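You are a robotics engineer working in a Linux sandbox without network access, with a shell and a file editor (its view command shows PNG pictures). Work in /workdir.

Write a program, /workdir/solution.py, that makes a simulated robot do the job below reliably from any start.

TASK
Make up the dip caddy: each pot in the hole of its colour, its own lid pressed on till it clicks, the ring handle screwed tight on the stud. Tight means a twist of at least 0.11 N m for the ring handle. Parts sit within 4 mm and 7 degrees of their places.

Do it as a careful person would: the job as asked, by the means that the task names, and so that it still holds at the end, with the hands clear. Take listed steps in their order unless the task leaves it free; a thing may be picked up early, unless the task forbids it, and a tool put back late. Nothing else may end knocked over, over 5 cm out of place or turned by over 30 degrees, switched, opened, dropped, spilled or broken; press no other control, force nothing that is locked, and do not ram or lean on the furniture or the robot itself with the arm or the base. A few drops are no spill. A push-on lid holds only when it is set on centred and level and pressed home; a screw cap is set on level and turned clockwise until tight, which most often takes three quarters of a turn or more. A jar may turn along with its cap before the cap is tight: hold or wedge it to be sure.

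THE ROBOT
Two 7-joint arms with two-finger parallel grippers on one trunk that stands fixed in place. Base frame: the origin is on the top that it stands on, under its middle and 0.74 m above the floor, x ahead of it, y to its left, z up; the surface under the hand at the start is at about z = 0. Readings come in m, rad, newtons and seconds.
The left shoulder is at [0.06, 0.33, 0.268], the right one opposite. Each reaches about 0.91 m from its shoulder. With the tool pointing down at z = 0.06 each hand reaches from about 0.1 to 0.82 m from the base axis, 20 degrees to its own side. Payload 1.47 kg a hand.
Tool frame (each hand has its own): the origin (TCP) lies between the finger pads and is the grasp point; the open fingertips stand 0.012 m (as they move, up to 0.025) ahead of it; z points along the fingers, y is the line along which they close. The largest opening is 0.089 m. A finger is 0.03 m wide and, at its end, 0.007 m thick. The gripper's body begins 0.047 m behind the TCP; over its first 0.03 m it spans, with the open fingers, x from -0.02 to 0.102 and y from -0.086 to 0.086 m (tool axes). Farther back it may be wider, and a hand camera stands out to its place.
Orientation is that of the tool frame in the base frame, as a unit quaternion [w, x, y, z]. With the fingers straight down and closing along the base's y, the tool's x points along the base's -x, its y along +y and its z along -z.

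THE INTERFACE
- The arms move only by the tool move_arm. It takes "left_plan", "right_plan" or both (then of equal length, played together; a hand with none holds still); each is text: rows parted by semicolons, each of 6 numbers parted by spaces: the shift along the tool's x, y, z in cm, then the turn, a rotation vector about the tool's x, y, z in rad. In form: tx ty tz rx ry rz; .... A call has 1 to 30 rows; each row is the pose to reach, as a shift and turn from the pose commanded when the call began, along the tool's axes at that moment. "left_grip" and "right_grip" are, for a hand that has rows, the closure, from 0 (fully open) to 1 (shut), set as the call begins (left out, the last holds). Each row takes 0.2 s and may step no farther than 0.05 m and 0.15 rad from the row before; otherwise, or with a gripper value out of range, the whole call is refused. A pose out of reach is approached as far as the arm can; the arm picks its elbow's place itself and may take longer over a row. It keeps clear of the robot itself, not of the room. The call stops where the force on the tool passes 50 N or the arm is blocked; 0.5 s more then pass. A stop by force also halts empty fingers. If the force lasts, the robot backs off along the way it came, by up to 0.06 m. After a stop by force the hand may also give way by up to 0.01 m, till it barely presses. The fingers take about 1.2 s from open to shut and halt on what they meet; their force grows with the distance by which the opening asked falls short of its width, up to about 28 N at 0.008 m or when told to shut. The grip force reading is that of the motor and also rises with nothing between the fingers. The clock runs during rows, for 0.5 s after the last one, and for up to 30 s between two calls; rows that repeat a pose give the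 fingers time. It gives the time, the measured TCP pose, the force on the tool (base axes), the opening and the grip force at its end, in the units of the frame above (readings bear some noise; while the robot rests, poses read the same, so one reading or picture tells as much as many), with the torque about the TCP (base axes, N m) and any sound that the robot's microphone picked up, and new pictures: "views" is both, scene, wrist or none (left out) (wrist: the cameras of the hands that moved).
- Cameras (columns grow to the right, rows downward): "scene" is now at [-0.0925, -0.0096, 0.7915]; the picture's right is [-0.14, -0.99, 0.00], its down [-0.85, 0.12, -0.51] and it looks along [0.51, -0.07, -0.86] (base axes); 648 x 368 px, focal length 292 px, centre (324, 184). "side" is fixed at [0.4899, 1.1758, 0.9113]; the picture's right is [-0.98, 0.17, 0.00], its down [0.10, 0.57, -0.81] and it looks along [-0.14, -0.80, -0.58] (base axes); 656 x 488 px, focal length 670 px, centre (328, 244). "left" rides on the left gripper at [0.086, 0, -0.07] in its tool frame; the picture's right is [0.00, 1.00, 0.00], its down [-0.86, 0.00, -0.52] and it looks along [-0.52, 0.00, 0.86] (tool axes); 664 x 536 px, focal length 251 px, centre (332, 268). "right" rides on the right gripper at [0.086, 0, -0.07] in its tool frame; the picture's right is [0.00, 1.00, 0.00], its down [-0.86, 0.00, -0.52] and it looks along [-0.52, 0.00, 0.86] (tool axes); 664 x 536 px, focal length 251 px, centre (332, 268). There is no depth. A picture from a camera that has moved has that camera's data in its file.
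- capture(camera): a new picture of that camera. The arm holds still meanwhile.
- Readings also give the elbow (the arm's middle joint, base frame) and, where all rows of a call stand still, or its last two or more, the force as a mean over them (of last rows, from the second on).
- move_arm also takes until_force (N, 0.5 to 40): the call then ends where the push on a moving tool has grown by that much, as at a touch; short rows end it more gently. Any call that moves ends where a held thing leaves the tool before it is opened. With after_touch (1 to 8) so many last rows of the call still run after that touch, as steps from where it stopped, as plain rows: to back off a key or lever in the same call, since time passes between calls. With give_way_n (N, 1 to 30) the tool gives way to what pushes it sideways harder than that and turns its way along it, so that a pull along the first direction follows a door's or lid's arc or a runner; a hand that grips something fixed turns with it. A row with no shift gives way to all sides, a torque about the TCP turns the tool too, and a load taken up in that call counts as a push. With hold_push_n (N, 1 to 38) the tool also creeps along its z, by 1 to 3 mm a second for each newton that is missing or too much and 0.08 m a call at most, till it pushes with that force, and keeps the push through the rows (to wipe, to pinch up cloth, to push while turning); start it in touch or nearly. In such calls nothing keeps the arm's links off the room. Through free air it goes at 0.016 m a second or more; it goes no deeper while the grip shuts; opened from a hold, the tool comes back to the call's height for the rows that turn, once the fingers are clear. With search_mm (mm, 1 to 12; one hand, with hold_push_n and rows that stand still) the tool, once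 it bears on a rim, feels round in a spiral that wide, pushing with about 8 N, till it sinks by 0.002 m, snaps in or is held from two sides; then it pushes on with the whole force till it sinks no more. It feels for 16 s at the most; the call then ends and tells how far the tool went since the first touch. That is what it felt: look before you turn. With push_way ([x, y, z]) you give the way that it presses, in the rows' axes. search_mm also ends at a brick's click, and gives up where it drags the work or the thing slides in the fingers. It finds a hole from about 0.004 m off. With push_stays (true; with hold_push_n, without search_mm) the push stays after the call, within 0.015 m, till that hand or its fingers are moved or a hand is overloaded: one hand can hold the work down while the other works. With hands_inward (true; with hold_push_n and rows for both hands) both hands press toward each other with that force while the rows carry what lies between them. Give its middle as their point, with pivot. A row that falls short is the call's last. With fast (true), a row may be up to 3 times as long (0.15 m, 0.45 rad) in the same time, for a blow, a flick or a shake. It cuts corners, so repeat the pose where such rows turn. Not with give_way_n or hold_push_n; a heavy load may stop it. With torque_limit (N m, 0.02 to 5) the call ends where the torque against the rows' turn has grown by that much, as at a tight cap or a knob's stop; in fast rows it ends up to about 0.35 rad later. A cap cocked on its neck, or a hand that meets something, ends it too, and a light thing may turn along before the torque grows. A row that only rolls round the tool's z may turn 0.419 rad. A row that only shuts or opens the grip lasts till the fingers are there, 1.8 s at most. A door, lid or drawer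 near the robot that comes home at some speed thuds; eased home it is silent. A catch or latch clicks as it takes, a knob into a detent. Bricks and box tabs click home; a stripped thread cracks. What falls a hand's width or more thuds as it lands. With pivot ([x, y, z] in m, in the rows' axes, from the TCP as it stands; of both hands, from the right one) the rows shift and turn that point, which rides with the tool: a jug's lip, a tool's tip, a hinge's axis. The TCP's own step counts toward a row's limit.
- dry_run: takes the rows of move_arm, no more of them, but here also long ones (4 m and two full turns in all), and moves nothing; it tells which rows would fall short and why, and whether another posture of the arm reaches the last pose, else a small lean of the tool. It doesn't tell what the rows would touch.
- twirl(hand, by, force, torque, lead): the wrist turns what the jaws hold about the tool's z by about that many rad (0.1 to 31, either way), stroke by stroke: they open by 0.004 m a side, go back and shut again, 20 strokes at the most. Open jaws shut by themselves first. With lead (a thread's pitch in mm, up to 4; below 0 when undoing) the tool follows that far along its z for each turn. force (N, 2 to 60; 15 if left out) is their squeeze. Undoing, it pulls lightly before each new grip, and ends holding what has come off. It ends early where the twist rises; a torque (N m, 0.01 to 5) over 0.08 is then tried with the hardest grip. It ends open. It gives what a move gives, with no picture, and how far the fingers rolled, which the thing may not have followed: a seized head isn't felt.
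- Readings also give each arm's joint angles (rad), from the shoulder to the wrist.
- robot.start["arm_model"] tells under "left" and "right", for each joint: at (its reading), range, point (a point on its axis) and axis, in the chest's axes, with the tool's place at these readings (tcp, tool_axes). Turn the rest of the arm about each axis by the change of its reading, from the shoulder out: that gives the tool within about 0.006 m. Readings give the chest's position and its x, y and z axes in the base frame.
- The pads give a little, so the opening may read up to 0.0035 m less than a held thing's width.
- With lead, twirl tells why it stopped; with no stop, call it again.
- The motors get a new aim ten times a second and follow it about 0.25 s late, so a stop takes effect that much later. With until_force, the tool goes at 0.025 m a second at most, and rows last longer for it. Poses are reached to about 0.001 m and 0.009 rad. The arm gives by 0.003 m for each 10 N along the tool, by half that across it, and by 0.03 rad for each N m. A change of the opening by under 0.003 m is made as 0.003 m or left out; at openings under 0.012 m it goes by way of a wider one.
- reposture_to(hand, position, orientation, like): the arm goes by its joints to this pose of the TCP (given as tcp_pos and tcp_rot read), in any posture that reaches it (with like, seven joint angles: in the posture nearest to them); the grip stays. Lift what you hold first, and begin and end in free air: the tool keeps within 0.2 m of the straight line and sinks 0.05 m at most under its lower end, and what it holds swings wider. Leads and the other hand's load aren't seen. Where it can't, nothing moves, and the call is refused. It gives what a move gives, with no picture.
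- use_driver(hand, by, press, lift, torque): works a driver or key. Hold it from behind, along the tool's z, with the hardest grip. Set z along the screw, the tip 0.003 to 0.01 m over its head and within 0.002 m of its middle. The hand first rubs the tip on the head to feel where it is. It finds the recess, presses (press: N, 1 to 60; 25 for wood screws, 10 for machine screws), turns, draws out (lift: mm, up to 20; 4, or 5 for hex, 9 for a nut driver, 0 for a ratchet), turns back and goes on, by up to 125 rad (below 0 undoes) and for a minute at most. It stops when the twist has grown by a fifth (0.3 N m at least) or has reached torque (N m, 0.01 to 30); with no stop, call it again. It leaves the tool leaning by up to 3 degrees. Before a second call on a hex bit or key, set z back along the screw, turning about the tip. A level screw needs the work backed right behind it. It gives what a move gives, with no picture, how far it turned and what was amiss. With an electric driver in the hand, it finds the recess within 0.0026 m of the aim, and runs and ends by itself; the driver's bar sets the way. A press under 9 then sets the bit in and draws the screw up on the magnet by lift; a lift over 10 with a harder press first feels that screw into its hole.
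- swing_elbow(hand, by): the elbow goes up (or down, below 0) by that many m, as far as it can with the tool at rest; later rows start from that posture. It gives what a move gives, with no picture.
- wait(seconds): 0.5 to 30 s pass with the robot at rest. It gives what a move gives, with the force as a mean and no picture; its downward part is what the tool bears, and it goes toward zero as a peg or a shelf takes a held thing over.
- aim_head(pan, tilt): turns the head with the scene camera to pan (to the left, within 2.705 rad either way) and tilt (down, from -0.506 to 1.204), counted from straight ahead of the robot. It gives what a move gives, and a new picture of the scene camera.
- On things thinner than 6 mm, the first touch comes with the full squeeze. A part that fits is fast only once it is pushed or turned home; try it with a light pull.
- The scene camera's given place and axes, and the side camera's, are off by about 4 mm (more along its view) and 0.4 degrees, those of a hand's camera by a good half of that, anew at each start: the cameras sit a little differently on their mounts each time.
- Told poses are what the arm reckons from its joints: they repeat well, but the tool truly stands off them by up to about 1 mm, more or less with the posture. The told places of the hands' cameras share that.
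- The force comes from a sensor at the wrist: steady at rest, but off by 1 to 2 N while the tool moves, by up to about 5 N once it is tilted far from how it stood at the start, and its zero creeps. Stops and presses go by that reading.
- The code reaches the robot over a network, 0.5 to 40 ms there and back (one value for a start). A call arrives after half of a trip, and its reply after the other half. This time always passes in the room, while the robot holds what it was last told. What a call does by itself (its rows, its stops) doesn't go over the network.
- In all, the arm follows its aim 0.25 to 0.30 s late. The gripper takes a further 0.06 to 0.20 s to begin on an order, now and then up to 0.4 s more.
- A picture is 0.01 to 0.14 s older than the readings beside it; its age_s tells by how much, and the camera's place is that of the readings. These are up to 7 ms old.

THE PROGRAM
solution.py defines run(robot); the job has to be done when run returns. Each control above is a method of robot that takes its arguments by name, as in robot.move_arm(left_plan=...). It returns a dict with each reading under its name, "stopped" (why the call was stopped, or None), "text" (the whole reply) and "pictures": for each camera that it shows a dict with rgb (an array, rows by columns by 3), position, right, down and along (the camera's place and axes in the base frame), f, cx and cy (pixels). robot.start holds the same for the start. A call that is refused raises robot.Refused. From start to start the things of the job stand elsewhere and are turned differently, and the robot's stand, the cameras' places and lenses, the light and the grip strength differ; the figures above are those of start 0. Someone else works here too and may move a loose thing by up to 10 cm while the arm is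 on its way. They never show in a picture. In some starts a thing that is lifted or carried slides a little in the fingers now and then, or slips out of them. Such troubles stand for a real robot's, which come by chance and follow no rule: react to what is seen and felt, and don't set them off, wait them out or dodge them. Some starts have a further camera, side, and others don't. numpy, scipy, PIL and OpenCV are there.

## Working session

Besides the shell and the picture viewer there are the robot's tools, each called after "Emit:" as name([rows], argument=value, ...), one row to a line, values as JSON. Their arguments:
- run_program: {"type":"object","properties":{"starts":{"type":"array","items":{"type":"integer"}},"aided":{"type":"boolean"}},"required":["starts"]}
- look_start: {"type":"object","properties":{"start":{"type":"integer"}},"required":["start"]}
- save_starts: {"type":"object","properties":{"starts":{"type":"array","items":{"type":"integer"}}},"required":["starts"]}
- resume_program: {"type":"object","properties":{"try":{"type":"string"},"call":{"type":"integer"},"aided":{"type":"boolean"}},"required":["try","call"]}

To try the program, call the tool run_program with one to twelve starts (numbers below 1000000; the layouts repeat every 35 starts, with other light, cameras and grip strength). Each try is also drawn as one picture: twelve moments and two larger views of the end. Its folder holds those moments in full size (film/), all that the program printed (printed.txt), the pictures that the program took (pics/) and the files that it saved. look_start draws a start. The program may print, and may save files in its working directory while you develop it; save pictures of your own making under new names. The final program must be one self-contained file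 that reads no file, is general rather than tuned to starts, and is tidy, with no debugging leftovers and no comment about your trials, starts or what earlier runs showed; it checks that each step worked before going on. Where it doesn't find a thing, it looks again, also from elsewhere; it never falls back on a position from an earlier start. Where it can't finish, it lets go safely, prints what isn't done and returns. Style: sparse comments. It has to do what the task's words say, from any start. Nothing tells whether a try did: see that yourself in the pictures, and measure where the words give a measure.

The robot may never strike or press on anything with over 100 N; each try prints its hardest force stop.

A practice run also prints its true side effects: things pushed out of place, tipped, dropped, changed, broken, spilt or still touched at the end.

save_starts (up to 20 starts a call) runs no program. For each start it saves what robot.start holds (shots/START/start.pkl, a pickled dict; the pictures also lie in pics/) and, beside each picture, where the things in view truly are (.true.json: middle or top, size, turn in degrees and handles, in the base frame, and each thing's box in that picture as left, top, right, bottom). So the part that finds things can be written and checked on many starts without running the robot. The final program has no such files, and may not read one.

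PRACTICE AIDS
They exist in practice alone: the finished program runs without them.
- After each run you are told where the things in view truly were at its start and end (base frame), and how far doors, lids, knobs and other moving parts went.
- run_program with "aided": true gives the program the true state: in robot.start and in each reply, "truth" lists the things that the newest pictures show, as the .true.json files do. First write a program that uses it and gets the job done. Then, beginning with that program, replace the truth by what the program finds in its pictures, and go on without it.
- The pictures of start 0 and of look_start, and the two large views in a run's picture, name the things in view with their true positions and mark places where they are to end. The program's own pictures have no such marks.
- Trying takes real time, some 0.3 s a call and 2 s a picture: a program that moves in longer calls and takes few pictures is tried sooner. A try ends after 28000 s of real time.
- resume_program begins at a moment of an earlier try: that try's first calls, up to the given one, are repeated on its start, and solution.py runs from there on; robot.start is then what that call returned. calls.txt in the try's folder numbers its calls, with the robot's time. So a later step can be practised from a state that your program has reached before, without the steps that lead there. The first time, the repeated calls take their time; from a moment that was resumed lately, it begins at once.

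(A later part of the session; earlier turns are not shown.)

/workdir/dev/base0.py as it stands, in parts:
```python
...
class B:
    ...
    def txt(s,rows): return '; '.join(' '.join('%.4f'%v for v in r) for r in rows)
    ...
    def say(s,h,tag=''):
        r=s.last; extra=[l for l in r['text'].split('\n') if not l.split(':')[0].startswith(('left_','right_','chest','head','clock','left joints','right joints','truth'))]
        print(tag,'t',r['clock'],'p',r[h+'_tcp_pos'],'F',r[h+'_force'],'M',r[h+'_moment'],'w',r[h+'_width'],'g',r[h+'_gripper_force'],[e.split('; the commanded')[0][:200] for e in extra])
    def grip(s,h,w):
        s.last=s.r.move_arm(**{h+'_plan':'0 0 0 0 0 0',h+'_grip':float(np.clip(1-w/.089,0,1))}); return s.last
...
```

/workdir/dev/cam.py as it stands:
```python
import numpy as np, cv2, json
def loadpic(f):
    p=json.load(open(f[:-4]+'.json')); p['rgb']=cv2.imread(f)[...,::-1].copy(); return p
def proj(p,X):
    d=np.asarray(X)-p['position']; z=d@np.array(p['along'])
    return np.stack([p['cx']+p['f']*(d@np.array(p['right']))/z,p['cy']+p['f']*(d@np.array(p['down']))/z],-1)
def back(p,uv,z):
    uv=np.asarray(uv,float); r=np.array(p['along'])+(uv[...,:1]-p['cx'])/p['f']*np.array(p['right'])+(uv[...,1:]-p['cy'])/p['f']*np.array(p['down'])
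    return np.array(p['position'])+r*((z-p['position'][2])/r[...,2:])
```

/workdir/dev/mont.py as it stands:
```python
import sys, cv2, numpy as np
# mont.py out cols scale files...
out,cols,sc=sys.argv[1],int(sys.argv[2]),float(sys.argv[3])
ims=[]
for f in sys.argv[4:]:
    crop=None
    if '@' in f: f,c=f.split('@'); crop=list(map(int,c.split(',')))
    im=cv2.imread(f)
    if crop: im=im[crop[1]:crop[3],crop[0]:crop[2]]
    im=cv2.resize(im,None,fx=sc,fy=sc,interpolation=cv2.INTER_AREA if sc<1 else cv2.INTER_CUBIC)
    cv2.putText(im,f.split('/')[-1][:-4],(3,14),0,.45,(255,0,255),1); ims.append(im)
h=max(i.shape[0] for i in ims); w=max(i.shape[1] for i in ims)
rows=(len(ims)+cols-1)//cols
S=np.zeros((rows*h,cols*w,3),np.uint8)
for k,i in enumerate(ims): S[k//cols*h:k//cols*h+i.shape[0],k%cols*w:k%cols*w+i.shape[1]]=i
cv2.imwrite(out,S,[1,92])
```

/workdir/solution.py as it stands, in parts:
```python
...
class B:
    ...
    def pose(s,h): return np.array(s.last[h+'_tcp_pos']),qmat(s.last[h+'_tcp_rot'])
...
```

View /workdir/dev/m.jpg

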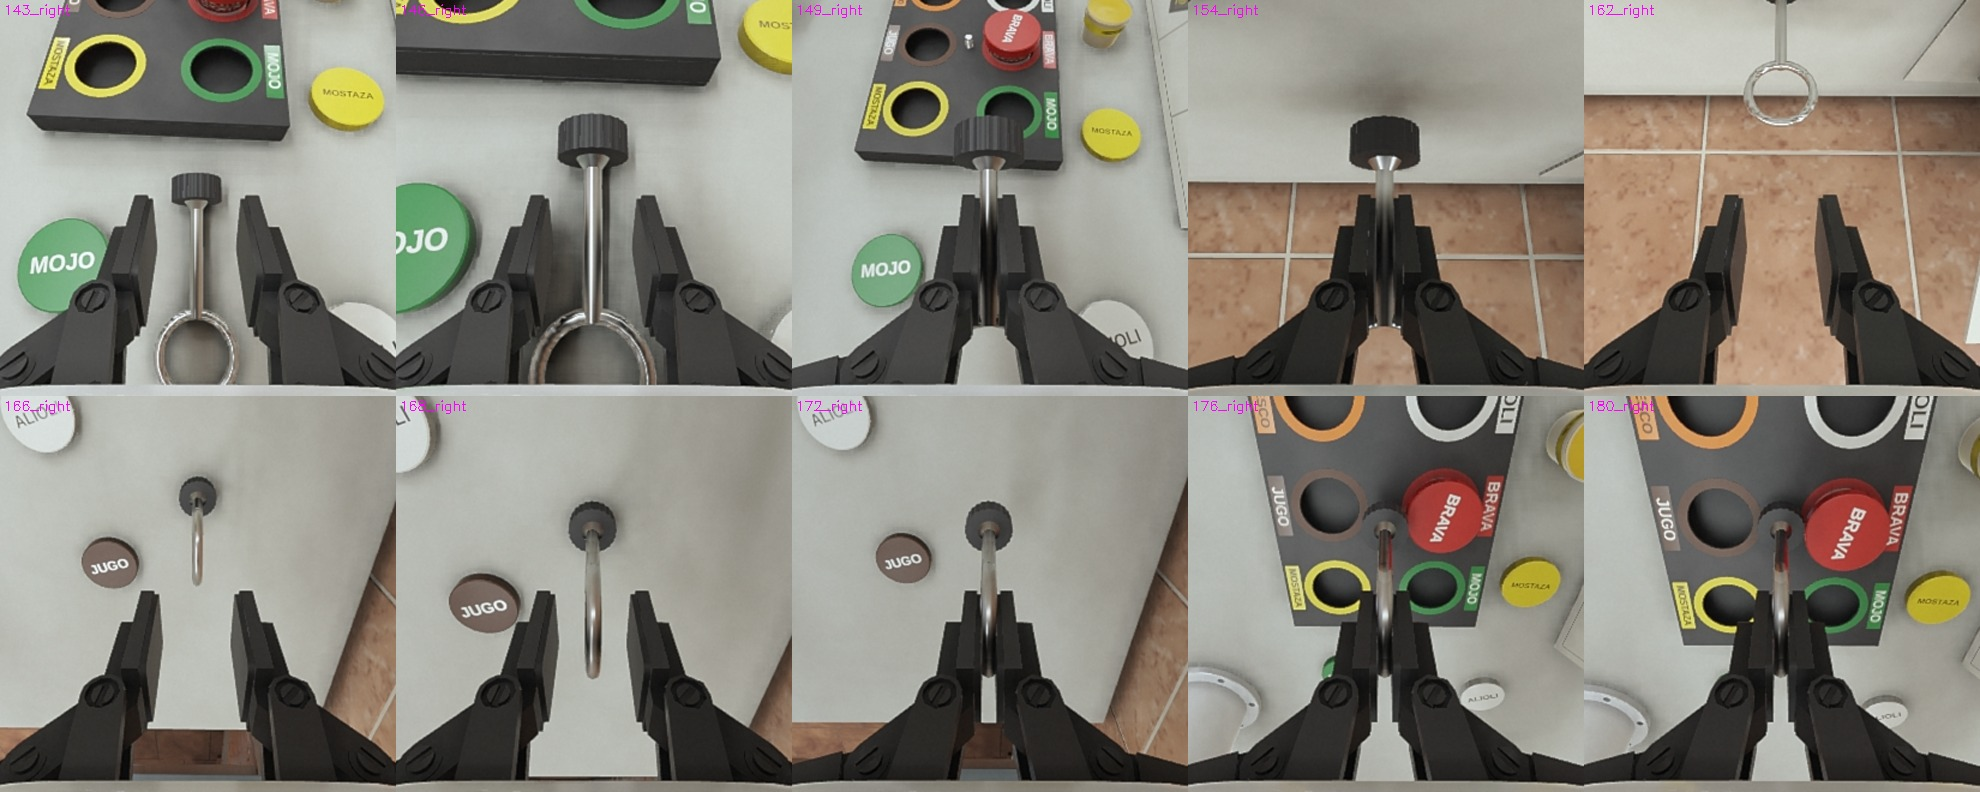

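```bash
cd /workdir; tail -14 runs/008_start0/calls.txt | tr '\n' ';'; cat dev/base0.py > solution.py; cat >> solution.py <<'E'
def run(robot):
    b=B(robot); b.last=robot.wait(seconds=.5); h='right'
    def hd():
        r=robot.capture(camera='side')
        print('  TRUE',[(t['centre'],t['yaw'],t['tilt']) for t in r['truth'] if 'handle' in t['name'] or 'caddy' in t['name']])
    b.say(h); hd()
    b.last=robot.move_arm(right_plan='; '.join('0 0 0 0 0 %.4f'%(.15*i) for i in range(1,24)),hold_push_n=5,torque_limit=.08); b.say(h,'fast'); hd(); print(b.last['right_joint angles'])
    for k in range(14):
        b.last=robot.move_arm(right_plan='0 0 0 0 0 0.015; 0 0 0 0 0 0.015; 0 0 0 0 0 0.015'); b.say(h,'step')
        if k%4==1: hd()
    b.grip(h,.065); hd()
    b.last=robot.move_arm(right_plan='0 0 -3 0 0 0; 0 0 -6 0 0 0')
    rows=[np.r_[0,0,0,Rot.from_rotvec([0,0,-.14*i]).as_rotvec()] for i in range(1,31)]
    print(robot.dry_run(right_plan=b.txt(rows))['text']); print(robot.dry_run(right_plan=b.txt(rows[4::5]))['text'])
    b.last=robot.move_arm(right_plan=b.txt(rows)); print(b.last['right_joint angles'],b.last['stopped'])
E
```

```text
202 223.0 s move_arm;203 225.3 s move_arm;204 227.0 s move_arm;205 227.0 s capture;206 228.0 s move_arm;207 229.4 s move_arm;208 230.7 s move_arm;209 232.1 s move_arm;210 233.4 s move_arm;211 233.4 s capture;212 235.4 s move_arm;213 237.6 s move_arm;214 239.5 s move_arm;215 239.6 s capture;
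```

Emit:
resume_program(try="008_start0", call=206, aided=true)

```text
start 0: the program ran to its end; ended at 260 s after 28 calls; force stops 0; side effects: none; picture: runs/009_start0/film.png
truly, at the start (base frame, m): black dip caddy middle [0.29, -0.05, 0.019], turned -90.0 degrees; garlic dip pot middle [0.493, 0.364, 0.02], turned -133.0 degrees; hot dip pot middle [0.246, 0.131, 0.02], turned -5.0 degrees; herb dip pot middle [0.416, 0.229, 0.02], turned 37.0 degrees; almond dip pot middle [0.419, 0.155, 0.02], turned -90.0 degrees; gravy dip pot middle [0.322, 0.138, 0.02], turned -97.0 degrees; mustard dip pot middle [0.436, -0.002, 0.02], turned -149.0 degrees; white dip lid middle [0.417, -0.314, 0.005], turned 17.0 degrees; red dip lid middle [0.564, -0.33, 0.005], turned 120.0 degrees; green dip lid middle [0.241, -0.273, 0.005], turned 9.0 degrees; orange dip lid middle [0.21, -0.441, 0.005], turned 49.0 degrees; brown dip lid middle [0.452, -0.45, 0.005], turned 14.0 degrees; yellow dip lid middle [0.434, -0.137, 0.005], turned -4.0 degrees; ring handle middle [0.323, -0.28, 0.01], turned 3.0 degrees; leaflet middle [0.591, -0.021, 0.133], turned -93.0 degrees
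truly, at the end (base frame, m): black dip caddy middle [0.29, -0.05, 0.019], turned -90.0 degrees; garlic dip pot middle [0.493, 0.364, 0.02], turned -133.0 degrees; hot dip pot middle [0.334, -0.051, 0.026], turned -4.0 degrees; herb dip pot middle [0.416, 0.229, 0.02], turned 37.0 degrees; almond dip pot middle [0.419, 0.155, 0.02], turned -90.0 degrees; gravy dip pot middle [0.322, 0.138, 0.02], turned -97.0 degrees; mustard dip pot middle [0.436, -0.002, 0.02], turned -149.0 degrees; white dip lid middle [0.417, -0.314, 0.005], turned 17.0 degrees; red dip lid middle [0.334, -0.051, 0.044], turned -107.0 degrees; green dip lid middle [0.241, -0.273, 0.005], turned 9.0 degrees; orange dip lid middle [0.21, -0.441, 0.005], turned 49.0 degrees; brown dip lid middle [0.452, -0.45, 0.005], turned 14.0 degrees; yellow dip lid middle [0.434, -0.137, 0.005], turned -4.0 degrees; ring handle middle [0.29, -0.05, 0.088], turned 98.0 degrees; leaflet middle [0.591, -0.021, 0.133], turned -93.0 degrees
0, 0)]
fast t 234.4 p [0.2901, -0.0508, 0.1412] F [-0.7, -0.4, 0.5] M [-0.01, -0.05, -0.06] w 0.0058 g 27.1 ['stopped in row 20 (right hand): the torque grew by the amount asked']
  TRUE [([0.29, -0.05, 0.019], -90.0, 0), ([0.29, -0.05, 0.088], 109.0, 0)]
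[0.927, -0.236, -0.045, 2.557, -0.014, 0.822, 2.128]
step t 235.6 p [0.2901, -0.0508, 0.1412] F [-0.3, -0.1, 0.4] M [-0.04, -0.04, 0.09] w 0.0058 g 27.0 []
step t 236.8 p [0.29, -0.0508, 0.1412] F [-0.1, -0.6, 0.4] M [0.05, -0.03, 0.1] w 0.0058 g 27.3 []
  TRUE [([0.29, -0.05, 0.019], -90.0, 0), ([0.29, -0.05, 0.088], 108.0, 0)]
step t 238.0 p [0.29, -0.0508, 0.1412] F [0.3, -0.6, 0.1] M [0.05, 0.03, 0.11] w 0.0058 g 26.9 []
step t 239.1 p [0.29, -0.0508, 0.1411] F [-0.4, -0.4, 0.4] M [0.03, -0.07, 0.11] w 0.0058 g 27.0 []
step t 240.3 p [0.29, -0.0509, 0.1411] F [0.0, -0.3, 0.2] M [0.02, -0.02, 0.12] w 0.0058 g 26.7 []
step t 241.4 p [0.29, -0.0509, 0.1411] F [-0.4, -0.2, 0.3] M [0.01, -0.08, 0.11] w 0.0058 g 27.4 []
  TRUE [([0.29, -0.05, 0.019], -90.0, 0), ([0.29, -0.05, 0.088], 105.0, 0)]
step t 242.6 p [0.29, -0.0509, 0.1411] F [-0.4, 0.0, -0.1] M [-0.02, -0.07, 0.13] w 0.0058 g 27.6 []
step t 243.8 p [0.29, -0.0509, 0.1411] F [-0.2, -0.2, 0.3] M [0.0, -0.04, 0.12] w 0.0058 g 27.1 []
step t 244.9 p [0.29, -0.0509, 0.1411] F [-0.1, 0.1, 0.3] M [-0.03, -0.02, 0.15] w 0.0058 g 27.0 []
step t 246.1 p [0.29, -0.0509, 0.1411] F [-0.5, -0.1, 0.2] M [0.01, -0.07, 0.14] w 0.0058 g 26.9 []
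  TRUE [([0.29, -0.05, 0.019], -90.0, 0), ([0.29, -0.05, 0.088], 101.0, 0)]
step t 247.3 p [0.2899, -0.0509, 0.1411] F [0.0, 0.1, 0.2] M [-0.02, 0.0, 0.16] w 0.0058 g 26.9 []
step t 248.4 p [0.2899, -0.0509, 0.1411] F [-0.3, -0.1, 0.3] M [0.02, -0.05, 0.16] w 0.0058 g 27.0 []
step t 249.6 p [0.2899, -0.0509, 0.1411] F [-0.2, 0.0, 0.3] M [0.0, -0.04, 0.18] w 0.0058 g 26.5 []
step t 250.7 p [0.2899, -0.0509, 0.1411] F [-0.1, 0.1, 0.2] M [-0.02, -0.03, 0.17] w 0.0058 g 26.9 []
  TRUE [([0.29, -0.05, 0.019], -90.0, 0), ([0.29, -0.05, 0.088], 98.0, 0)]
  TRUE [([0.29, -0.05, 0.019], -90.0, 0), ([0.29, -0.05, 0.088], 98.0, 0)]
right hand would fall short: row 23, 24, 25, 26, 27, 28, 29, 30 (row 23: the arm would meet the robot's body; short by 0.0 m and 1.501 rad; another posture of the arm reaches the last pose)
right hand would fall short: row 5, 6 (row 5: the arm would meet the robot's body; short by 0.0 m and 1.222 rad; another posture of the arm reaches the last pose)
[1.557, -0.415, -0.625, 2.45, -0.278, 1.051, -1.641] None
```

```bash
cd /workdir; head -8 runs/009*/printed.txt | cut -c1-300
```

```text
 t 229.0 p [0.2899, -0.0497, 0.142] F [-2.8, -2.7, 6.9] M [-0.15, 0.01, 0.0] w 0.0058 g 27.1 []
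  TRUE [([0.29, -0.05, 0.019], -90.0, 0), ([0.29, -0.05, 0.089], -90.0, 0)]
fast t 234.4 p [0.2901, -0.0508, 0.1412] F [-0.7, -0.4, 0.5] M [-0.01, -0.05, -0.06] w 0.0058 g 27.1 ['stopped in row 20 (right hand): the torque grew by the amount asked']
  TRUE [([0.29, -0.05, 0.019], -90.0, 0), ([0.29, -0.05, 0.088], 109.0, 0)]
[0.927, -0.236, -0.045, 2.557, -0.014, 0.822, 2.128]
step t 235.6 p [0.2901, -0.0508, 0.1412] F [-0.3, -0.1, 0.4] M [-0.04, -0.04, 0.09] w 0.0058 g 27.0 []
step t 236.8 p [0.29, -0.0508, 0.1412] F [-0.1, -0.6, 0.4] M [0.05, -0.03, 0.1] w 0.0058 g 27.3 []
  TRUE [([0.29, -0.05, 0.019], -90.0, 0), ([0.29, -0.05, 0.088], 108.0, 0)]
```

```bash
cd /workdir; cat dev/base0.py > solution.py; cat >> solution.py <<'E'
def run(robot):
    b=B(robot); b.last=robot.wait(seconds=.5); h='right'
    def hd():
        r=robot.capture(camera='side')
        return [(t['centre'],t['yaw']) for t in r['truth'] if 'handle' in t['name'] or 'caddy' in t['name']]
    b.last=robot.move_arm(right_plan='; '.join('0 0 0 0 0 %.4f'%(.15*i) for i in range(1,24)),hold_push_n=5,torque_limit=.15); b.say(h,'fast'); print(hd())
    for k in range(9):
        b.last=robot.move_arm(right_plan='0 0 0 0 0 0.08; 0 0 0 0 0 0.08; 0 0 0 0 0 0.08'); print(b.last['right_moment'][2],b.last.get('heard'),hd())
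    b.grip(h,.065)
    b.last=robot.move_arm(right_plan='0 0 -3 0 0 0; 0 0 -6 0 0 0')
    rows=[np.r_[0,0,0,0,0,-.14*i] for i in range(1,31)]
    print(robot.dry_run(right_plan=b.txt(rows))['text']); print(robot.dry_run(right_plan=b.txt(rows[4::5]))['text'])
    b.last=robot.move_arm(right_plan=b.txt(rows)); print(b.last['right_joint angles'],b.last['stopped'])
E
python3 - <<'E'
import sys; sys.path.insert(0,'/workdir/dev')
from cam import *
sc=loadpic('/workdir/shots/0/pics/000_scene.png'); sd=loadpic('/workdir/shots/0/pics/000_side.png')
print('mast disc',back(sc,[[290,312],[332,310]],.01), 'table',back(sc,[[104,126],[482,87],[612,310]],0))
print('side: table far',back(sd,[[108,487],[147,135]],0))
for s in (3,8,17,24):
    sc=loadpic(f'/workdir/shots/{s}/pics/000_scene.png')
    pts={3:[[98,121],[644,262]],8:[[177,62],[517,116],[50,247],[548,357]],17:[[74,214],[497,143]],24:[]}[s]
    if pts: print(s,back(sc,pts,0).round(2).tolist())
E
python3 dev/mont.py dev/m.jpg 2 2 shots/0/pics/000_side.png@380,0,600,300 shots/0/pics/000_side.png@110,110,330,410
```

```text
mast disc [[ 0.01639885  0.05953324  0.01      ]
 [ 0.00612971 -0.04381492  0.01      ]] table [[ 7.25726546e-01  6.67528111e-01  1.11022302e-16]
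 [ 7.25338476e-01 -7.55005525e-01  0.00000000e+00]
 [-9.27685122e-02 -7.39474637e-01  0.00000000e+00]]
side: table far [[ 7.17122866e-01  4.96758236e-01  1.11022302e-16]
 [ 7.10067137e-01 -7.42306564e-01 -1.11022302e-16]]
3 [[0.6, 0.54, 0.0], [-0.2, -0.84, 0.0]]
8 [[0.72, 0.83, 0.0], [0.72, -0.55, 0.0], [-0.09, 0.84, 0.0], [-0.07, -0.55, 0.0]]
17 [[-0.11, 0.94, 0.0], [0.71, -0.44, 0.0]]
```

Emit:
resume_program(try="008_start0", call=206, aided=true)

```text
start 0: the program ran to its end; ended at 254 s after 26 calls; force stops 0; side effects: none; picture: runs/010_start0/film.png
truly, at the start (base frame, m): black dip caddy middle [0.29, -0.05, 0.019], turned -90.0 degrees; garlic dip pot middle [0.493, 0.364, 0.02], turned -133.0 degrees; hot dip pot middle [0.246, 0.131, 0.02], turned -5.0 degrees; herb dip pot middle [0.416, 0.229, 0.02], turned 37.0 degrees; almond dip pot middle [0.419, 0.155, 0.02], turned -90.0 degrees; gravy dip pot middle [0.322, 0.138, 0.02], turned -97.0 degrees; mustard dip pot middle [0.436, -0.002, 0.02], turned -149.0 degrees; white dip lid middle [0.417, -0.314, 0.005], turned 17.0 degrees; red dip lid middle [0.564, -0.33, 0.005], turned 120.0 degrees; green dip lid middle [0.241, -0.273, 0.005], turned 9.0 degrees; orange dip lid middle [0.21, -0.441, 0.005], turned 49.0 degrees; brown dip lid middle [0.452, -0.45, 0.005], turned 14.0 degrees; yellow dip lid middle [0.434, -0.137, 0.005], turned -4.0 degrees; ring handle middle [0.323, -0.28, 0.01], turned 3.0 degrees; leaflet middle [0.591, -0.021, 0.133], turned -93.0 degrees
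truly, at the end (base frame, m): black dip caddy middle [0.29, -0.051, 0.019], turned -121.0 degrees; garlic dip pot middle [0.493, 0.364, 0.02], turned -133.0 degrees; hot dip pot middle [0.329, -0.075, 0.026], turned -35.0 degrees; herb dip pot middle [0.416, 0.229, 0.02], turned 37.0 degrees; almond dip pot middle [0.419, 0.155, 0.02], turned -90.0 degrees; gravy dip pot middle [0.322, 0.138, 0.02], turned -97.0 degrees; mustard dip pot middle [0.449, -0.012, 0.02], turned -143.0 degrees; white dip lid middle [0.417, -0.314, 0.005], turned 17.0 degrees; red dip lid middle [0.329, -0.075, 0.044], turned -138.0 degrees; green dip lid middle [0.241, -0.273, 0.005], turned 9.0 degrees; orange dip lid middle [0.21, -0.441, 0.005], turned 49.0 degrees; brown dip lid middle [0.452, -0.45, 0.005], turned 14.0 degrees; yellow dip lid middle [0.434, -0.137, 0.005], turned -4.0 degrees; ring handle middle [0.29, -0.051, 0.088], turned 59.0 degrees; leaflet middle [0.591, -0.021, 0.133], turned -93.0 degrees
fast t 233.8 p [0.29, -0.0509, 0.1411] F [-0.6, -0.4, 0.4] M [0.05, 0.01, -0.15] w 0.0058 g 27.1 ['stopped in row 21 (right hand): the torque grew by the amount asked']
[([0.29, -0.05, 0.019], -90.0), ([0.29, -0.05, 0.088], 98.0)]
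0.19 None [([0.29, -0.05, 0.019], -90.0), ([0.29, -0.05, 0.088], 95.0)]
0.18 None [([0.29, -0.05, 0.019], -90.0), ([0.29, -0.05, 0.088], 90.0)]
0.36 None [([0.29, -0.05, 0.019], -94.0), ([0.29, -0.05, 0.088], 86.0)]
0.38 None [([0.29, -0.05, 0.019], -98.0), ([0.29, -0.05, 0.088], 82.0)]
0.33 None [([0.29, -0.05, 0.019], -103.0), ([0.29, -0.05, 0.088], 77.0)]
0.41 None [([0.29, -0.05, 0.019], -107.0), ([0.29, -0.05, 0.088], 73.0)]
0.34 None [([0.29, -0.05, 0.019], -112.0), ([0.29, -0.05, 0.088], 68.0)]
0.38 None [([0.291, -0.05, 0.019], -117.0), ([0.291, -0.05, 0.088], 63.0)]
0.35 None [([0.29, -0.051, 0.019], -121.0), ([0.29, -0.051, 0.088], 59.0)]
every row is in reach
every row is in reach
[1.44, -0.384, -0.522, 2.45, -0.215, 1.042, -1.004] None
```

View /workdir/dev/m.jpg

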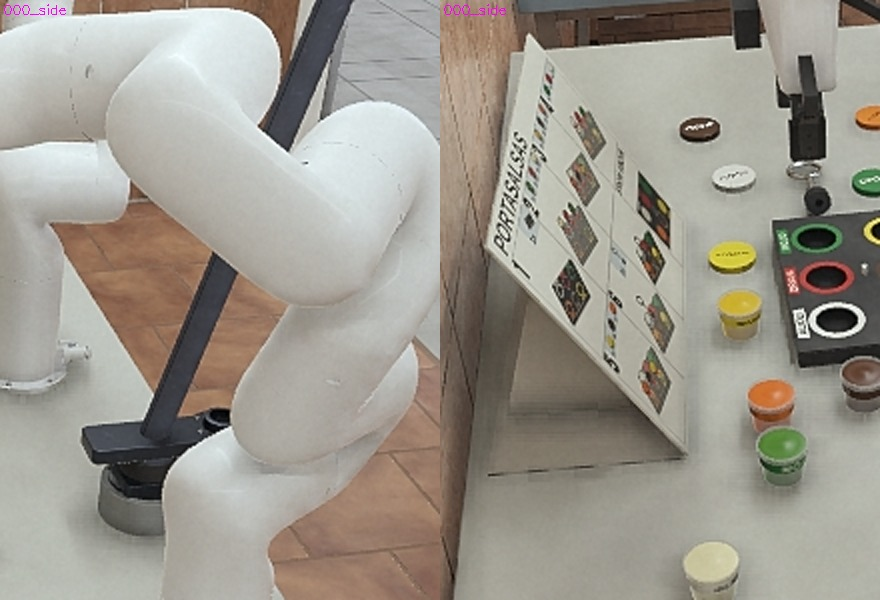

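```bash
cd /workdir; df -h . | tail -1; mkdir -p dev/src
cat > dev/src/a_scene.py <<'E'
"""Make up the dip caddy: pots into their holes, lids pressed on, the ring handle screwed tight."""
import itertools
from dataclasses import dataclass

import cv2
import numpy as np
from scipy import ndimage
from scipy.optimize import least_squares, linear_sum_assignment
from scipy.spatial.transform import Rotation

COLOURS = ("white", "red", "green", "orange", "brown", "yellow")

# Sizes of the parts, m.
POT_R, POT_H, DIP_R, DIP_H = 0.0245, 0.040, 0.0225, 0.037
LID_R, LID_H = 0.028, 0.010
CADDY_HALF, CADDY_TOP, HOLE_FLOOR = np.array([0.092, 0.128]), 0.0243, 0.006
HOLES = np.array([(x, y) for x in (0.044, -0.044) for y in (0.08, 0.0, -0.08)])
HOLE_R, COLLAR_R = 0.0234, 0.0306
LID_RESTING, LID_HOME = 0.041, 0.039
STUD_R, STUD_TOP, KNOB_RESTING = 0.0045, 0.037, 0.029
KNOB_R, KNOB_H, SHAFT_R = 0.016, 0.019, 0.004
RING_R, RING_AT, HANDLE_H, HANDLE_DROOP = 0.022, 0.101, 0.126, np.radians(7)
LEAFLET_HALF, LEAFLET_H, LEAFLET_LEAN = np.array([0.097, 0.21]), 0.265, np.radians(63)

SHOULDERS = {"left": np.array([0.06, 0.33, 0.268]), "right": np.array([0.06, -0.33, 0.268])}
UP = np.array([0.0, 0.0, 1.0])


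class Trouble(Exception):
    """A step did not work."""


def unit(angle):
    return np.stack([np.cos(angle), np.sin(angle), np.zeros_like(angle)], -1)


def wrap(angle):
    return (angle + np.pi) % (2 * np.pi) - np.pi


def turned(xy, angle):
    c, s = np.cos(angle), np.sin(angle)
    return np.asarray(xy) @ np.array([[c, s], [-s, c]])


def to_world(pose, xy, z):
    """Points given in the frame of a thing at pose (x, y, yaw)."""
    flat = turned(xy, pose[2]) + pose[:2]
    return np.concatenate([flat, np.broadcast_to(z, flat.shape[:-1])[..., None]], -1)


def to_local(pose, points):
    return turned(np.asarray(points)[..., :2] - pose[:2], -pose[2])


def cylinder_gap(points, centre, radius, top):
    aside = np.hypot(points[..., 0] - centre[0], points[..., 1] - centre[1]) - radius
    return np.maximum(aside, points[..., 2] - top)


def box_gap(points, pose, half, top):
    aside = np.abs(to_local(pose, points)) - half
    flat = np.linalg.norm(np.maximum(aside, 0), axis=-1) + np.minimum(aside.max(-1), 0)
    return np.maximum(flat, points[..., 2] - top)


def rod_gap(points, start, end, radius):
    way = np.subtract(end, start)
    share = np.clip((points - start) @ way / (way @ way), 0, 1)
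    return np.linalg.norm(points - start - share[..., None] * way, axis=-1) - radius


@dataclass(eq=False)
class Part:
    """A pot, a lid or the handle. Its foot is the middle of its underside."""
    kind: str
    colour: str = "ring"
    foot: np.ndarray = None
    yaw: float = 0.0
    lying: bool = False
    placed: bool = False
    done: bool = False

    def __str__(self):
        return f"the {self.colour} {self.kind}"

    @property
    def radius(self):
        return {"pot": POT_R, "lid": LID_R, "handle": KNOB_R}[self.kind]

    @property
    def height(self):
        return {"pot": POT_H, "lid": LID_H, "handle": HANDLE_H}[self.kind]

    @property
    def axis(self):
        if not self.lying:
            return UP
        return unit(self.yaw) * np.cos(HANDLE_DROOP) - UP * np.sin(HANDLE_DROOP)

    def spheres(self):
        """The part as rows of x, y, z, radius."""
        if self.kind == "handle":
            along = np.array([0.01, 0.04, 0.06, RING_AT])
            return np.c_[self.foot + along[:, None] * self.axis, [0.017, 0.005, 0.005, 0.025]]
        rim = self.foot + self.radius * unit(np.linspace(0, 2 * np.pi, 12, endpoint=False))
        return np.c_[rim, np.zeros(len(rim))]

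    def gap(self, points):
        if self.lying:
            return rod_gap(points, self.foot + 0.01 * self.axis, self.foot + RING_AT * self.axis, 0.025)
        radius = max(self.radius, 0.025 if self.kind == "handle" else 0)
        return cylinder_gap(points, self.foot, radius, self.foot[2] + self.height)


class Scene:
    """Where the things are, as far as they have been seen."""

    def __init__(self):
        self.pots = {colour: Part("pot", colour) for colour in COLOURS}
        self.lids = {colour: Part("lid", colour) for colour in COLOURS}
        self.handle = Part("handle", lying=True)
        self.parts = [*self.pots.values(), *self.lids.values(), self.handle]
        self.caddy = None
        self.holes = {}
        self.leaflet = None

    def set_caddy(self, pose):
        for part in self.parts:
            if part.placed and part.foot is not None:
                part.foot = to_world(pose, to_local(self.caddy, part.foot), part.foot[2])
        self.caddy = pose

    def hole(self, colour):
        return to_world(self.caddy, self.holes[colour], HOLE_FLOOR)

    def furniture_gap(self, points):
        """Distance to the leaflet and to the wall behind it, less a margin."""
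        if self.leaflet is None:
            return np.maximum(0.36 - points[..., 0], points[..., 2] - LEAFLET_H)
        ahead = to_local(self.leaflet, points)[..., 0] + LEAFLET_HALF[0]
        face = points[..., 2] * np.cos(LEAFLET_LEAN) - ahead * np.sin(LEAFLET_LEAN)
        leaflet = np.maximum(box_gap(points, self.leaflet, LEAFLET_HALF, LEAFLET_H), face) - 0.008
        return np.minimum(leaflet, self.leaflet[0] + LEAFLET_HALF[0] + 0.01 - points[..., 0])

    @staticmethod
    def robot_gap(points):
        """Distance to the arms' columns and the head's mast."""
        gaps = [cylinder_gap(points, (0.005, 0), 0.052, 0.08),
                box_gap(points, np.array([-0.015, 0, 0]), (0.09, 0.025), 0.11),
                rod_gap(points, (0, 0, 0.1), (-0.12, 0, 0.75), 0.022)]
        for shoulder in SHOULDERS.values():
            gaps += [cylinder_gap(points, shoulder, 0.063, 0.012), cylinder_gap(points, shoulder, 0.047, 0.32),
                     box_gap(points, np.array([shoulder[0] - 0.06, shoulder[1], 0]), (0.035, 0.028), 0.06)]
        return np.min(gaps, 0)

    def gap(self, points, skip=()):
        """Distance from each point to the nearest thing other than the table."""
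        gaps = [self.furniture_gap(points), self.robot_gap(points)]
        if self.caddy is not None:
            gaps += [box_gap(points, self.caddy, CADDY_HALF, CADDY_TOP),
                     cylinder_gap(points, self.caddy, STUD_R, STUD_TOP)]
        gaps += [part.gap(points) for part in self.parts if part.foot is not None and part not in skip]
        return np.min(gaps, 0)
E
cat > dev/src/c_motion.py <<'E'


# A state of a hand is (x, y, z, heading, pitch): the fingers close along a level line, the camera
# stands out towards the heading, and a positive pitch tips the fingers towards the heading.
PITCHES = np.radians([0, -12, 12, -24, 24, 36, 48])
HOVER = 0.06
WRIST = 0.247


def frame(state):
    """The tool's axes as columns, for one state or for rows of them."""
    heading, pitch = np.asarray(state)[..., 3], np.asarray(state)[..., 4, None]
    ahead = unit(heading)
    return np.stack([ahead * np.cos(pitch) + UP * np.sin(pitch), unit(heading - np.pi / 2),
                     ahead * np.sin(pitch) - UP * np.cos(pitch)], -1)


def state_for(point, in_tool, heading, pitch):
    """The state that brings a point of the tool frame to a point of the base frame."""
    state = np.array([0, 0, 0, heading, pitch], float)
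    state[:3] = point - frame(state) @ in_tool
    return state


def shifted(state, shift):
    return state + np.r_[shift, 0, 0]


def raised(state, height):
    return shifted(state, UP * height)


def tip_ahead(width):
    return np.interp(width, [0.01, 0.03, 0.05, 0.06, 0.075, 0.089], [0.025, 0.0245, 0.0225, 0.0207, 0.017, 0.012])


def pinch_state(point, width, heading, pitch):
    """Fingers shut to width on an upright thing, with their lowest edge as high as point."""
    slope = abs(np.sin(pitch))
    inset = min(0.015, 0.0015 / max(slope, 1e-6))
    on_tip = np.array([-np.sign(pitch) * (0.015 - inset), 0, tip_ahead(width)])
    return state_for(point + UP * inset * slope, on_tip, heading, pitch)


def hand_spheres(width):
    """The fingers, and the rest of the hand, as rows of x, y, z, radius in the tool frame."""
    tip, half = tip_ahead(width), width / 2
    fingers = [(x, side * (half + thick), tip - back, 0) for x in np.linspace(-0.015, 0.015, 5) for side in (-1, 1)
               for back, thick in ((0, 0), (0, 0.007), (0.014, 0.013), (0.038, 0.028))]
    body = [(x, y * (half + 0.042), z, 0) for x in (-0.02, 0.02) for y in np.linspace(-1, 1, 7) for z in (-0.047, -0.077)]
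    body += [(x, y, z, 0) for x in (0.05, 0.076, 0.102) for y in (-0.025, 0, 0.025) for z in (-0.047, -0.075, -0.1)]
    body += [(0, y, -0.11, 0.04) for y in (-0.025, 0.025)] + [(0, 0, z, 0.05) for z in (-0.16, -0.21, -0.26)]
    return np.array(fingers), np.array(body)


def between(start, end, step, turn=0.12):
    """States from just after start to end along a straight line."""
    count = max(np.linalg.norm(end[:3] - start[:3]) / step, np.linalg.norm(end[3:] - start[3:]) / turn, 1)
    return np.linspace(start, end, int(np.ceil(count)) + 1)[1:]


def thinned(start, path, step, turn):
    """As few states of a dense path as keep the steps within the limits and the corners in place."""
    path = np.vstack([start, path])
    kept, last = [], 0
    for i in range(1, len(path) - 1):
        way = path[i + 1] - path[last]
        share = (i - last) / (i + 1 - last)
        bend = np.linalg.norm(np.cross(path[i, :3] - path[last, :3], way[:3])) / (np.linalg.norm(way[:3]) + 1e-9)
        if np.linalg.norm(way[:3]) > step or np.linalg.norm(way[3:]) > turn or bend * share > 0.003:
            kept.append(i)
            last = i
    return path[kept + [len(path) - 1]]


class Link:
    """The robot with its newest readings and the sounds heard."""

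    def __init__(self, robot):
        self.robot = robot
        self.readings = dict(robot.start)
        self.sounds = []

    def call(self, control, **arguments):
        try:
            reply = getattr(self.robot, control)(**arguments)
        except self.robot.Refused as refusal:
            raise Trouble(f"{control} was refused: {refusal}") from refusal
        self.readings.update(reply)
        if reply.get("heard"):
            self.sounds.append(str(reply["heard"]))
        return reply


class Arm:
    def __init__(self, name, link, scene):
        self.name, self.link, self.scene = name, link, scene
        self.side = 1 if name == "left" else -1
        self.shoulder = SHOULDERS[name]
        self.load = None
        self.load_foot = None
        self.load_pitch = 0.0
        self.load_spheres = np.zeros((0, 4))
        self.parked = False
        self.heading = self.bearing(self.position) + self.side * self.read("joint angles")[6]

    def read(self, what):
        return np.array(self.link.readings[f"{self.name}_{what}"], float)

    @property
    def position(self):
        return self.read("tcp_pos")

    @property
    def axes(self):
        return Rotation.from_quat(np.roll(self.read("tcp_rot"), -1)).as_matrix()

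    @property
    def width(self):
        return float(self.read("width"))

    @property
    def state(self):
        axes = self.axes
        heading = self.heading + wrap(np.arctan2(axes[0, 1], -axes[1, 1]) - self.heading)
        return np.r_[self.position, heading, np.arctan2(axes[:, 2] @ unit(heading), -axes[2, 2])]

    def bearing(self, point):
        return np.arctan2(point[1] - self.shoulder[1], point[0] - self.shoulder[0])

    def to_polar(self, state):
        bearing = self.bearing(state)
        return np.array([np.hypot(*(state[:2] - self.shoulder[:2])), bearing, state[2], state[3] - bearing, state[4]])

    def from_polar(self, polar):
        reach, bearing, z, twist, pitch = np.asarray(polar).T
        return np.stack([self.shoulder[0] + reach * np.cos(bearing), self.shoulder[1] + reach * np.sin(bearing),
                         z, bearing + twist, pitch], -1)

    def headings(self, point, step=15, through=0.0):
        """Headings that the wrist's range allows over a point."""
        bearing = self.bearing(point)
        twists = wrap(through - bearing) + np.radians(np.arange(-360, 361, step))
        return bearing + twists[np.abs(twists) <= np.radians(200)]

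    def strain(self, state):
        """How awkward a state is for the arm; infinite where it is out of reach."""
        wrist = state[:3] - WRIST * frame(state)[:, 2] - self.shoulder
        near, far = np.hypot(*wrist[:2]), np.linalg.norm(wrist)
        if near < 0.188 or far > 0.715:
            return np.inf
        twist = abs(state[3] - self.bearing(state))
        return 0.15 * twist + 1.2 * max(twist - 2.0, 0) + 8 * max(0.24 - near, 0) + 8 * max(far - 0.58, 0)

    def clearance(self, path, width=None, skip=(), load=None):
        """The least distance between the arm and the room along a path."""
        path = np.atleast_2d(path)
        fingers, body = hand_spheres(self.width if width is None else width)
        spheres = np.vstack([body, fingers, self.load_spheres if load is None else load])
        axes = frame(path)
        points = path[:, None, :3] + np.einsum("nij,kj->nki", axes, spheres[:, :3])
        wrist = path[:, :3] - WRIST * axes[:, :, 2]
        inward = self.shoulder + 0.15 * UP - wrist
        inward /= np.linalg.norm(inward, axis=1, keepdims=True)
        forearm = wrist[:, None] + inward[:, None] * np.array([0.076, 0.15, 0.23])[:, None]
        return min((self.scene.gap(points, skip) - spheres[:, 3]).min(),
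                   (points[:, :len(body), 2] - body[:, 3]).min() - 0.005,
                   self.scene.furniture_gap(forearm).min() - 0.06, forearm[..., 2].min() - 0.07)

    def routes(self, start, goal, width=None, skip=(), load=None):
        """Paths that swing round the arm's column and keep clear of the room, the short ones first."""
        margin = min(0.01, *(self.clearance(end, width, skip, load) - 0.002 for end in (start, goal)))
        a, b = self.to_polar(start), self.to_polar(goal)
        paths = []
        for level, hub in itertools.product((0, 0.12, 0.17, 0.24, 0.31), (None, 0.3, 0.4, 0.22)):
            if 0 < level <= min(a[2], b[2]):
                continue
            high = [np.r_[end[:2], max(end[2], level), end[3:]] for end in (a, b)]
            inner = [np.r_[hub, end[1:]] for end in high if hub]
            corners = [a, high[0], *inner, high[1], b]
            legs = [np.linspace(p, q, 2 + int(np.linalg.norm((q - p) * (1, 0.6, 1, 0.25, 0.25)) / 0.006))[1:]
                    for p, q in zip(corners, corners[1:]) if np.any(p != q)]
            paths.append(self.from_polar(np.vstack(legs or [b[None]])))
        for path in sorted(paths, key=len):
            if self.clearance(path[::-3], width, skip, load) >= margin:
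                yield path

    def rows(self, path):
        axes, previous, rows = self.axes, np.zeros(3), []
        for state in path:
            turn = Rotation.from_matrix(axes.T @ frame(state)).as_rotvec()
            other = turn * (1 - 2 * np.pi / max(np.linalg.norm(turn), 1e-9))
            previous = min(turn, other, key=lambda option: np.linalg.norm(option - previous))
            rows.append(" ".join(f"{value:.4f}" for value in (*(100 * (state[:3] - self.position) @ axes), *previous)))
        return {f"{self.name}_plan": "; ".join(rows)}

    def rehearse(self, *paths):
        """What a dry run has against these paths, played one after the other; empty if nothing."""
        rows = thinned(self.state, np.vstack(paths), 0.15, 0.6)
        if len(rows) > 30:
            rows = rows[np.linspace(0, len(rows) - 1, 30).round().astype(int)]
        try:
            text = self.link.robot.dry_run(**self.rows(rows))["text"]
        except self.link.robot.Refused as refusal:
            return str(refusal)
        return text if "fall short" in text else ""

    def plan(self, goal, then=(), start=None, after=(), **hand):
        """A path to goal from which the states of then can be reached, or None."""
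        for path in itertools.islice(self.routes(self.state if start is None else start, goal, **hand), 5):
            objection = self.rehearse(*after, path, *then)
            if not objection:
                return path
            if "no clear posture" in objection:
                break
        return None

    def follow(self, path, step=0.04, **options):
        """Plays a path and tells why it stopped early, if it did."""
        self.parked = False
        for first in range(0, len(path), 30):
            rows = path[first:first + 30]
            reply = self.link.call("move_arm", **self.rows(rows), **options)
            distance = np.linalg.norm(rows[:, :3] - self.position, axis=1) + 0.05 * np.abs(wrap(rows[:, 3] - self.state[3]))
            self.heading = rows[distance.argmin(), 3]
            if reply["stopped"]:
                return reply["stopped"]
        return None

    def travel(self, path):
        stopped = self.follow(thinned(self.state, path, 0.028 if self.load else 0.042, 0.125))
        error = self.state - path[-1]
        if stopped or np.linalg.norm(error[:3]) > 0.005 or np.abs(error[3:]).max() > 0.05:
            raise Trouble(f"the {self.name} hand did not get there: {stopped or 'it fell short'}")

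    def slide(self, goal):
        self.travel(between(self.state, goal, 0.006, 0.03))

    def go(self, goal, **hand):
        path = self.plan(goal, **hand)
        if path is None:
            raise Trouble(f"the {self.name} hand finds no way to {goal[:3].round(3)}")
        self.travel(path)

    def lower(self, goal, force):
        """Goes over goal and down to it, gently at the end; tells whether it touched on the way."""
        over = np.r_[goal[:2], self.position[2], goal[3:]]
        slow = raised(goal, min(0.012, over[2] - goal[2]))
        path = np.vstack([between(self.state, over, 0.005), between(over, slow, 0.005), between(slow, goal, 0.0015)])
        stopped = self.follow(path, until_force=force)
        if stopped and "as much as was asked" not in stopped:
            raise Trouble(f"the {self.name} hand was stopped: {stopped}")
        return bool(stopped)

    def grip(self, width):
        closure = float(np.clip(1 - width / 0.089, 0, 1))
        self.link.call("move_arm", **{f"{self.name}_plan": "0 0 0 0 0 0", f"{self.name}_grip": closure})
        return self.width

    def take(self, part, pitch):
        """Notes that the fingers hold a part, which is upright when the tool has this pitch."""
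        spheres = part.spheres()
        self.load, self.load_pitch = part, pitch
        self.load_foot = (part.foot - self.position) @ self.axes
        self.load_spheres = np.c_[(spheres[:, :3] - self.position) @ self.axes, spheres[:, 3]]
        part.foot = None

    def forget_load(self):
        self.load, self.load_spheres = None, np.zeros((0, 4))

    def park(self):
        if not self.parked:
            self.go(self.from_polar([0.3, self.side * 1.2, 0.28, 0, 0]))
            self.parked = True
E
```

```text
/dev/vda        252G  1.7G   80G   2% /
```

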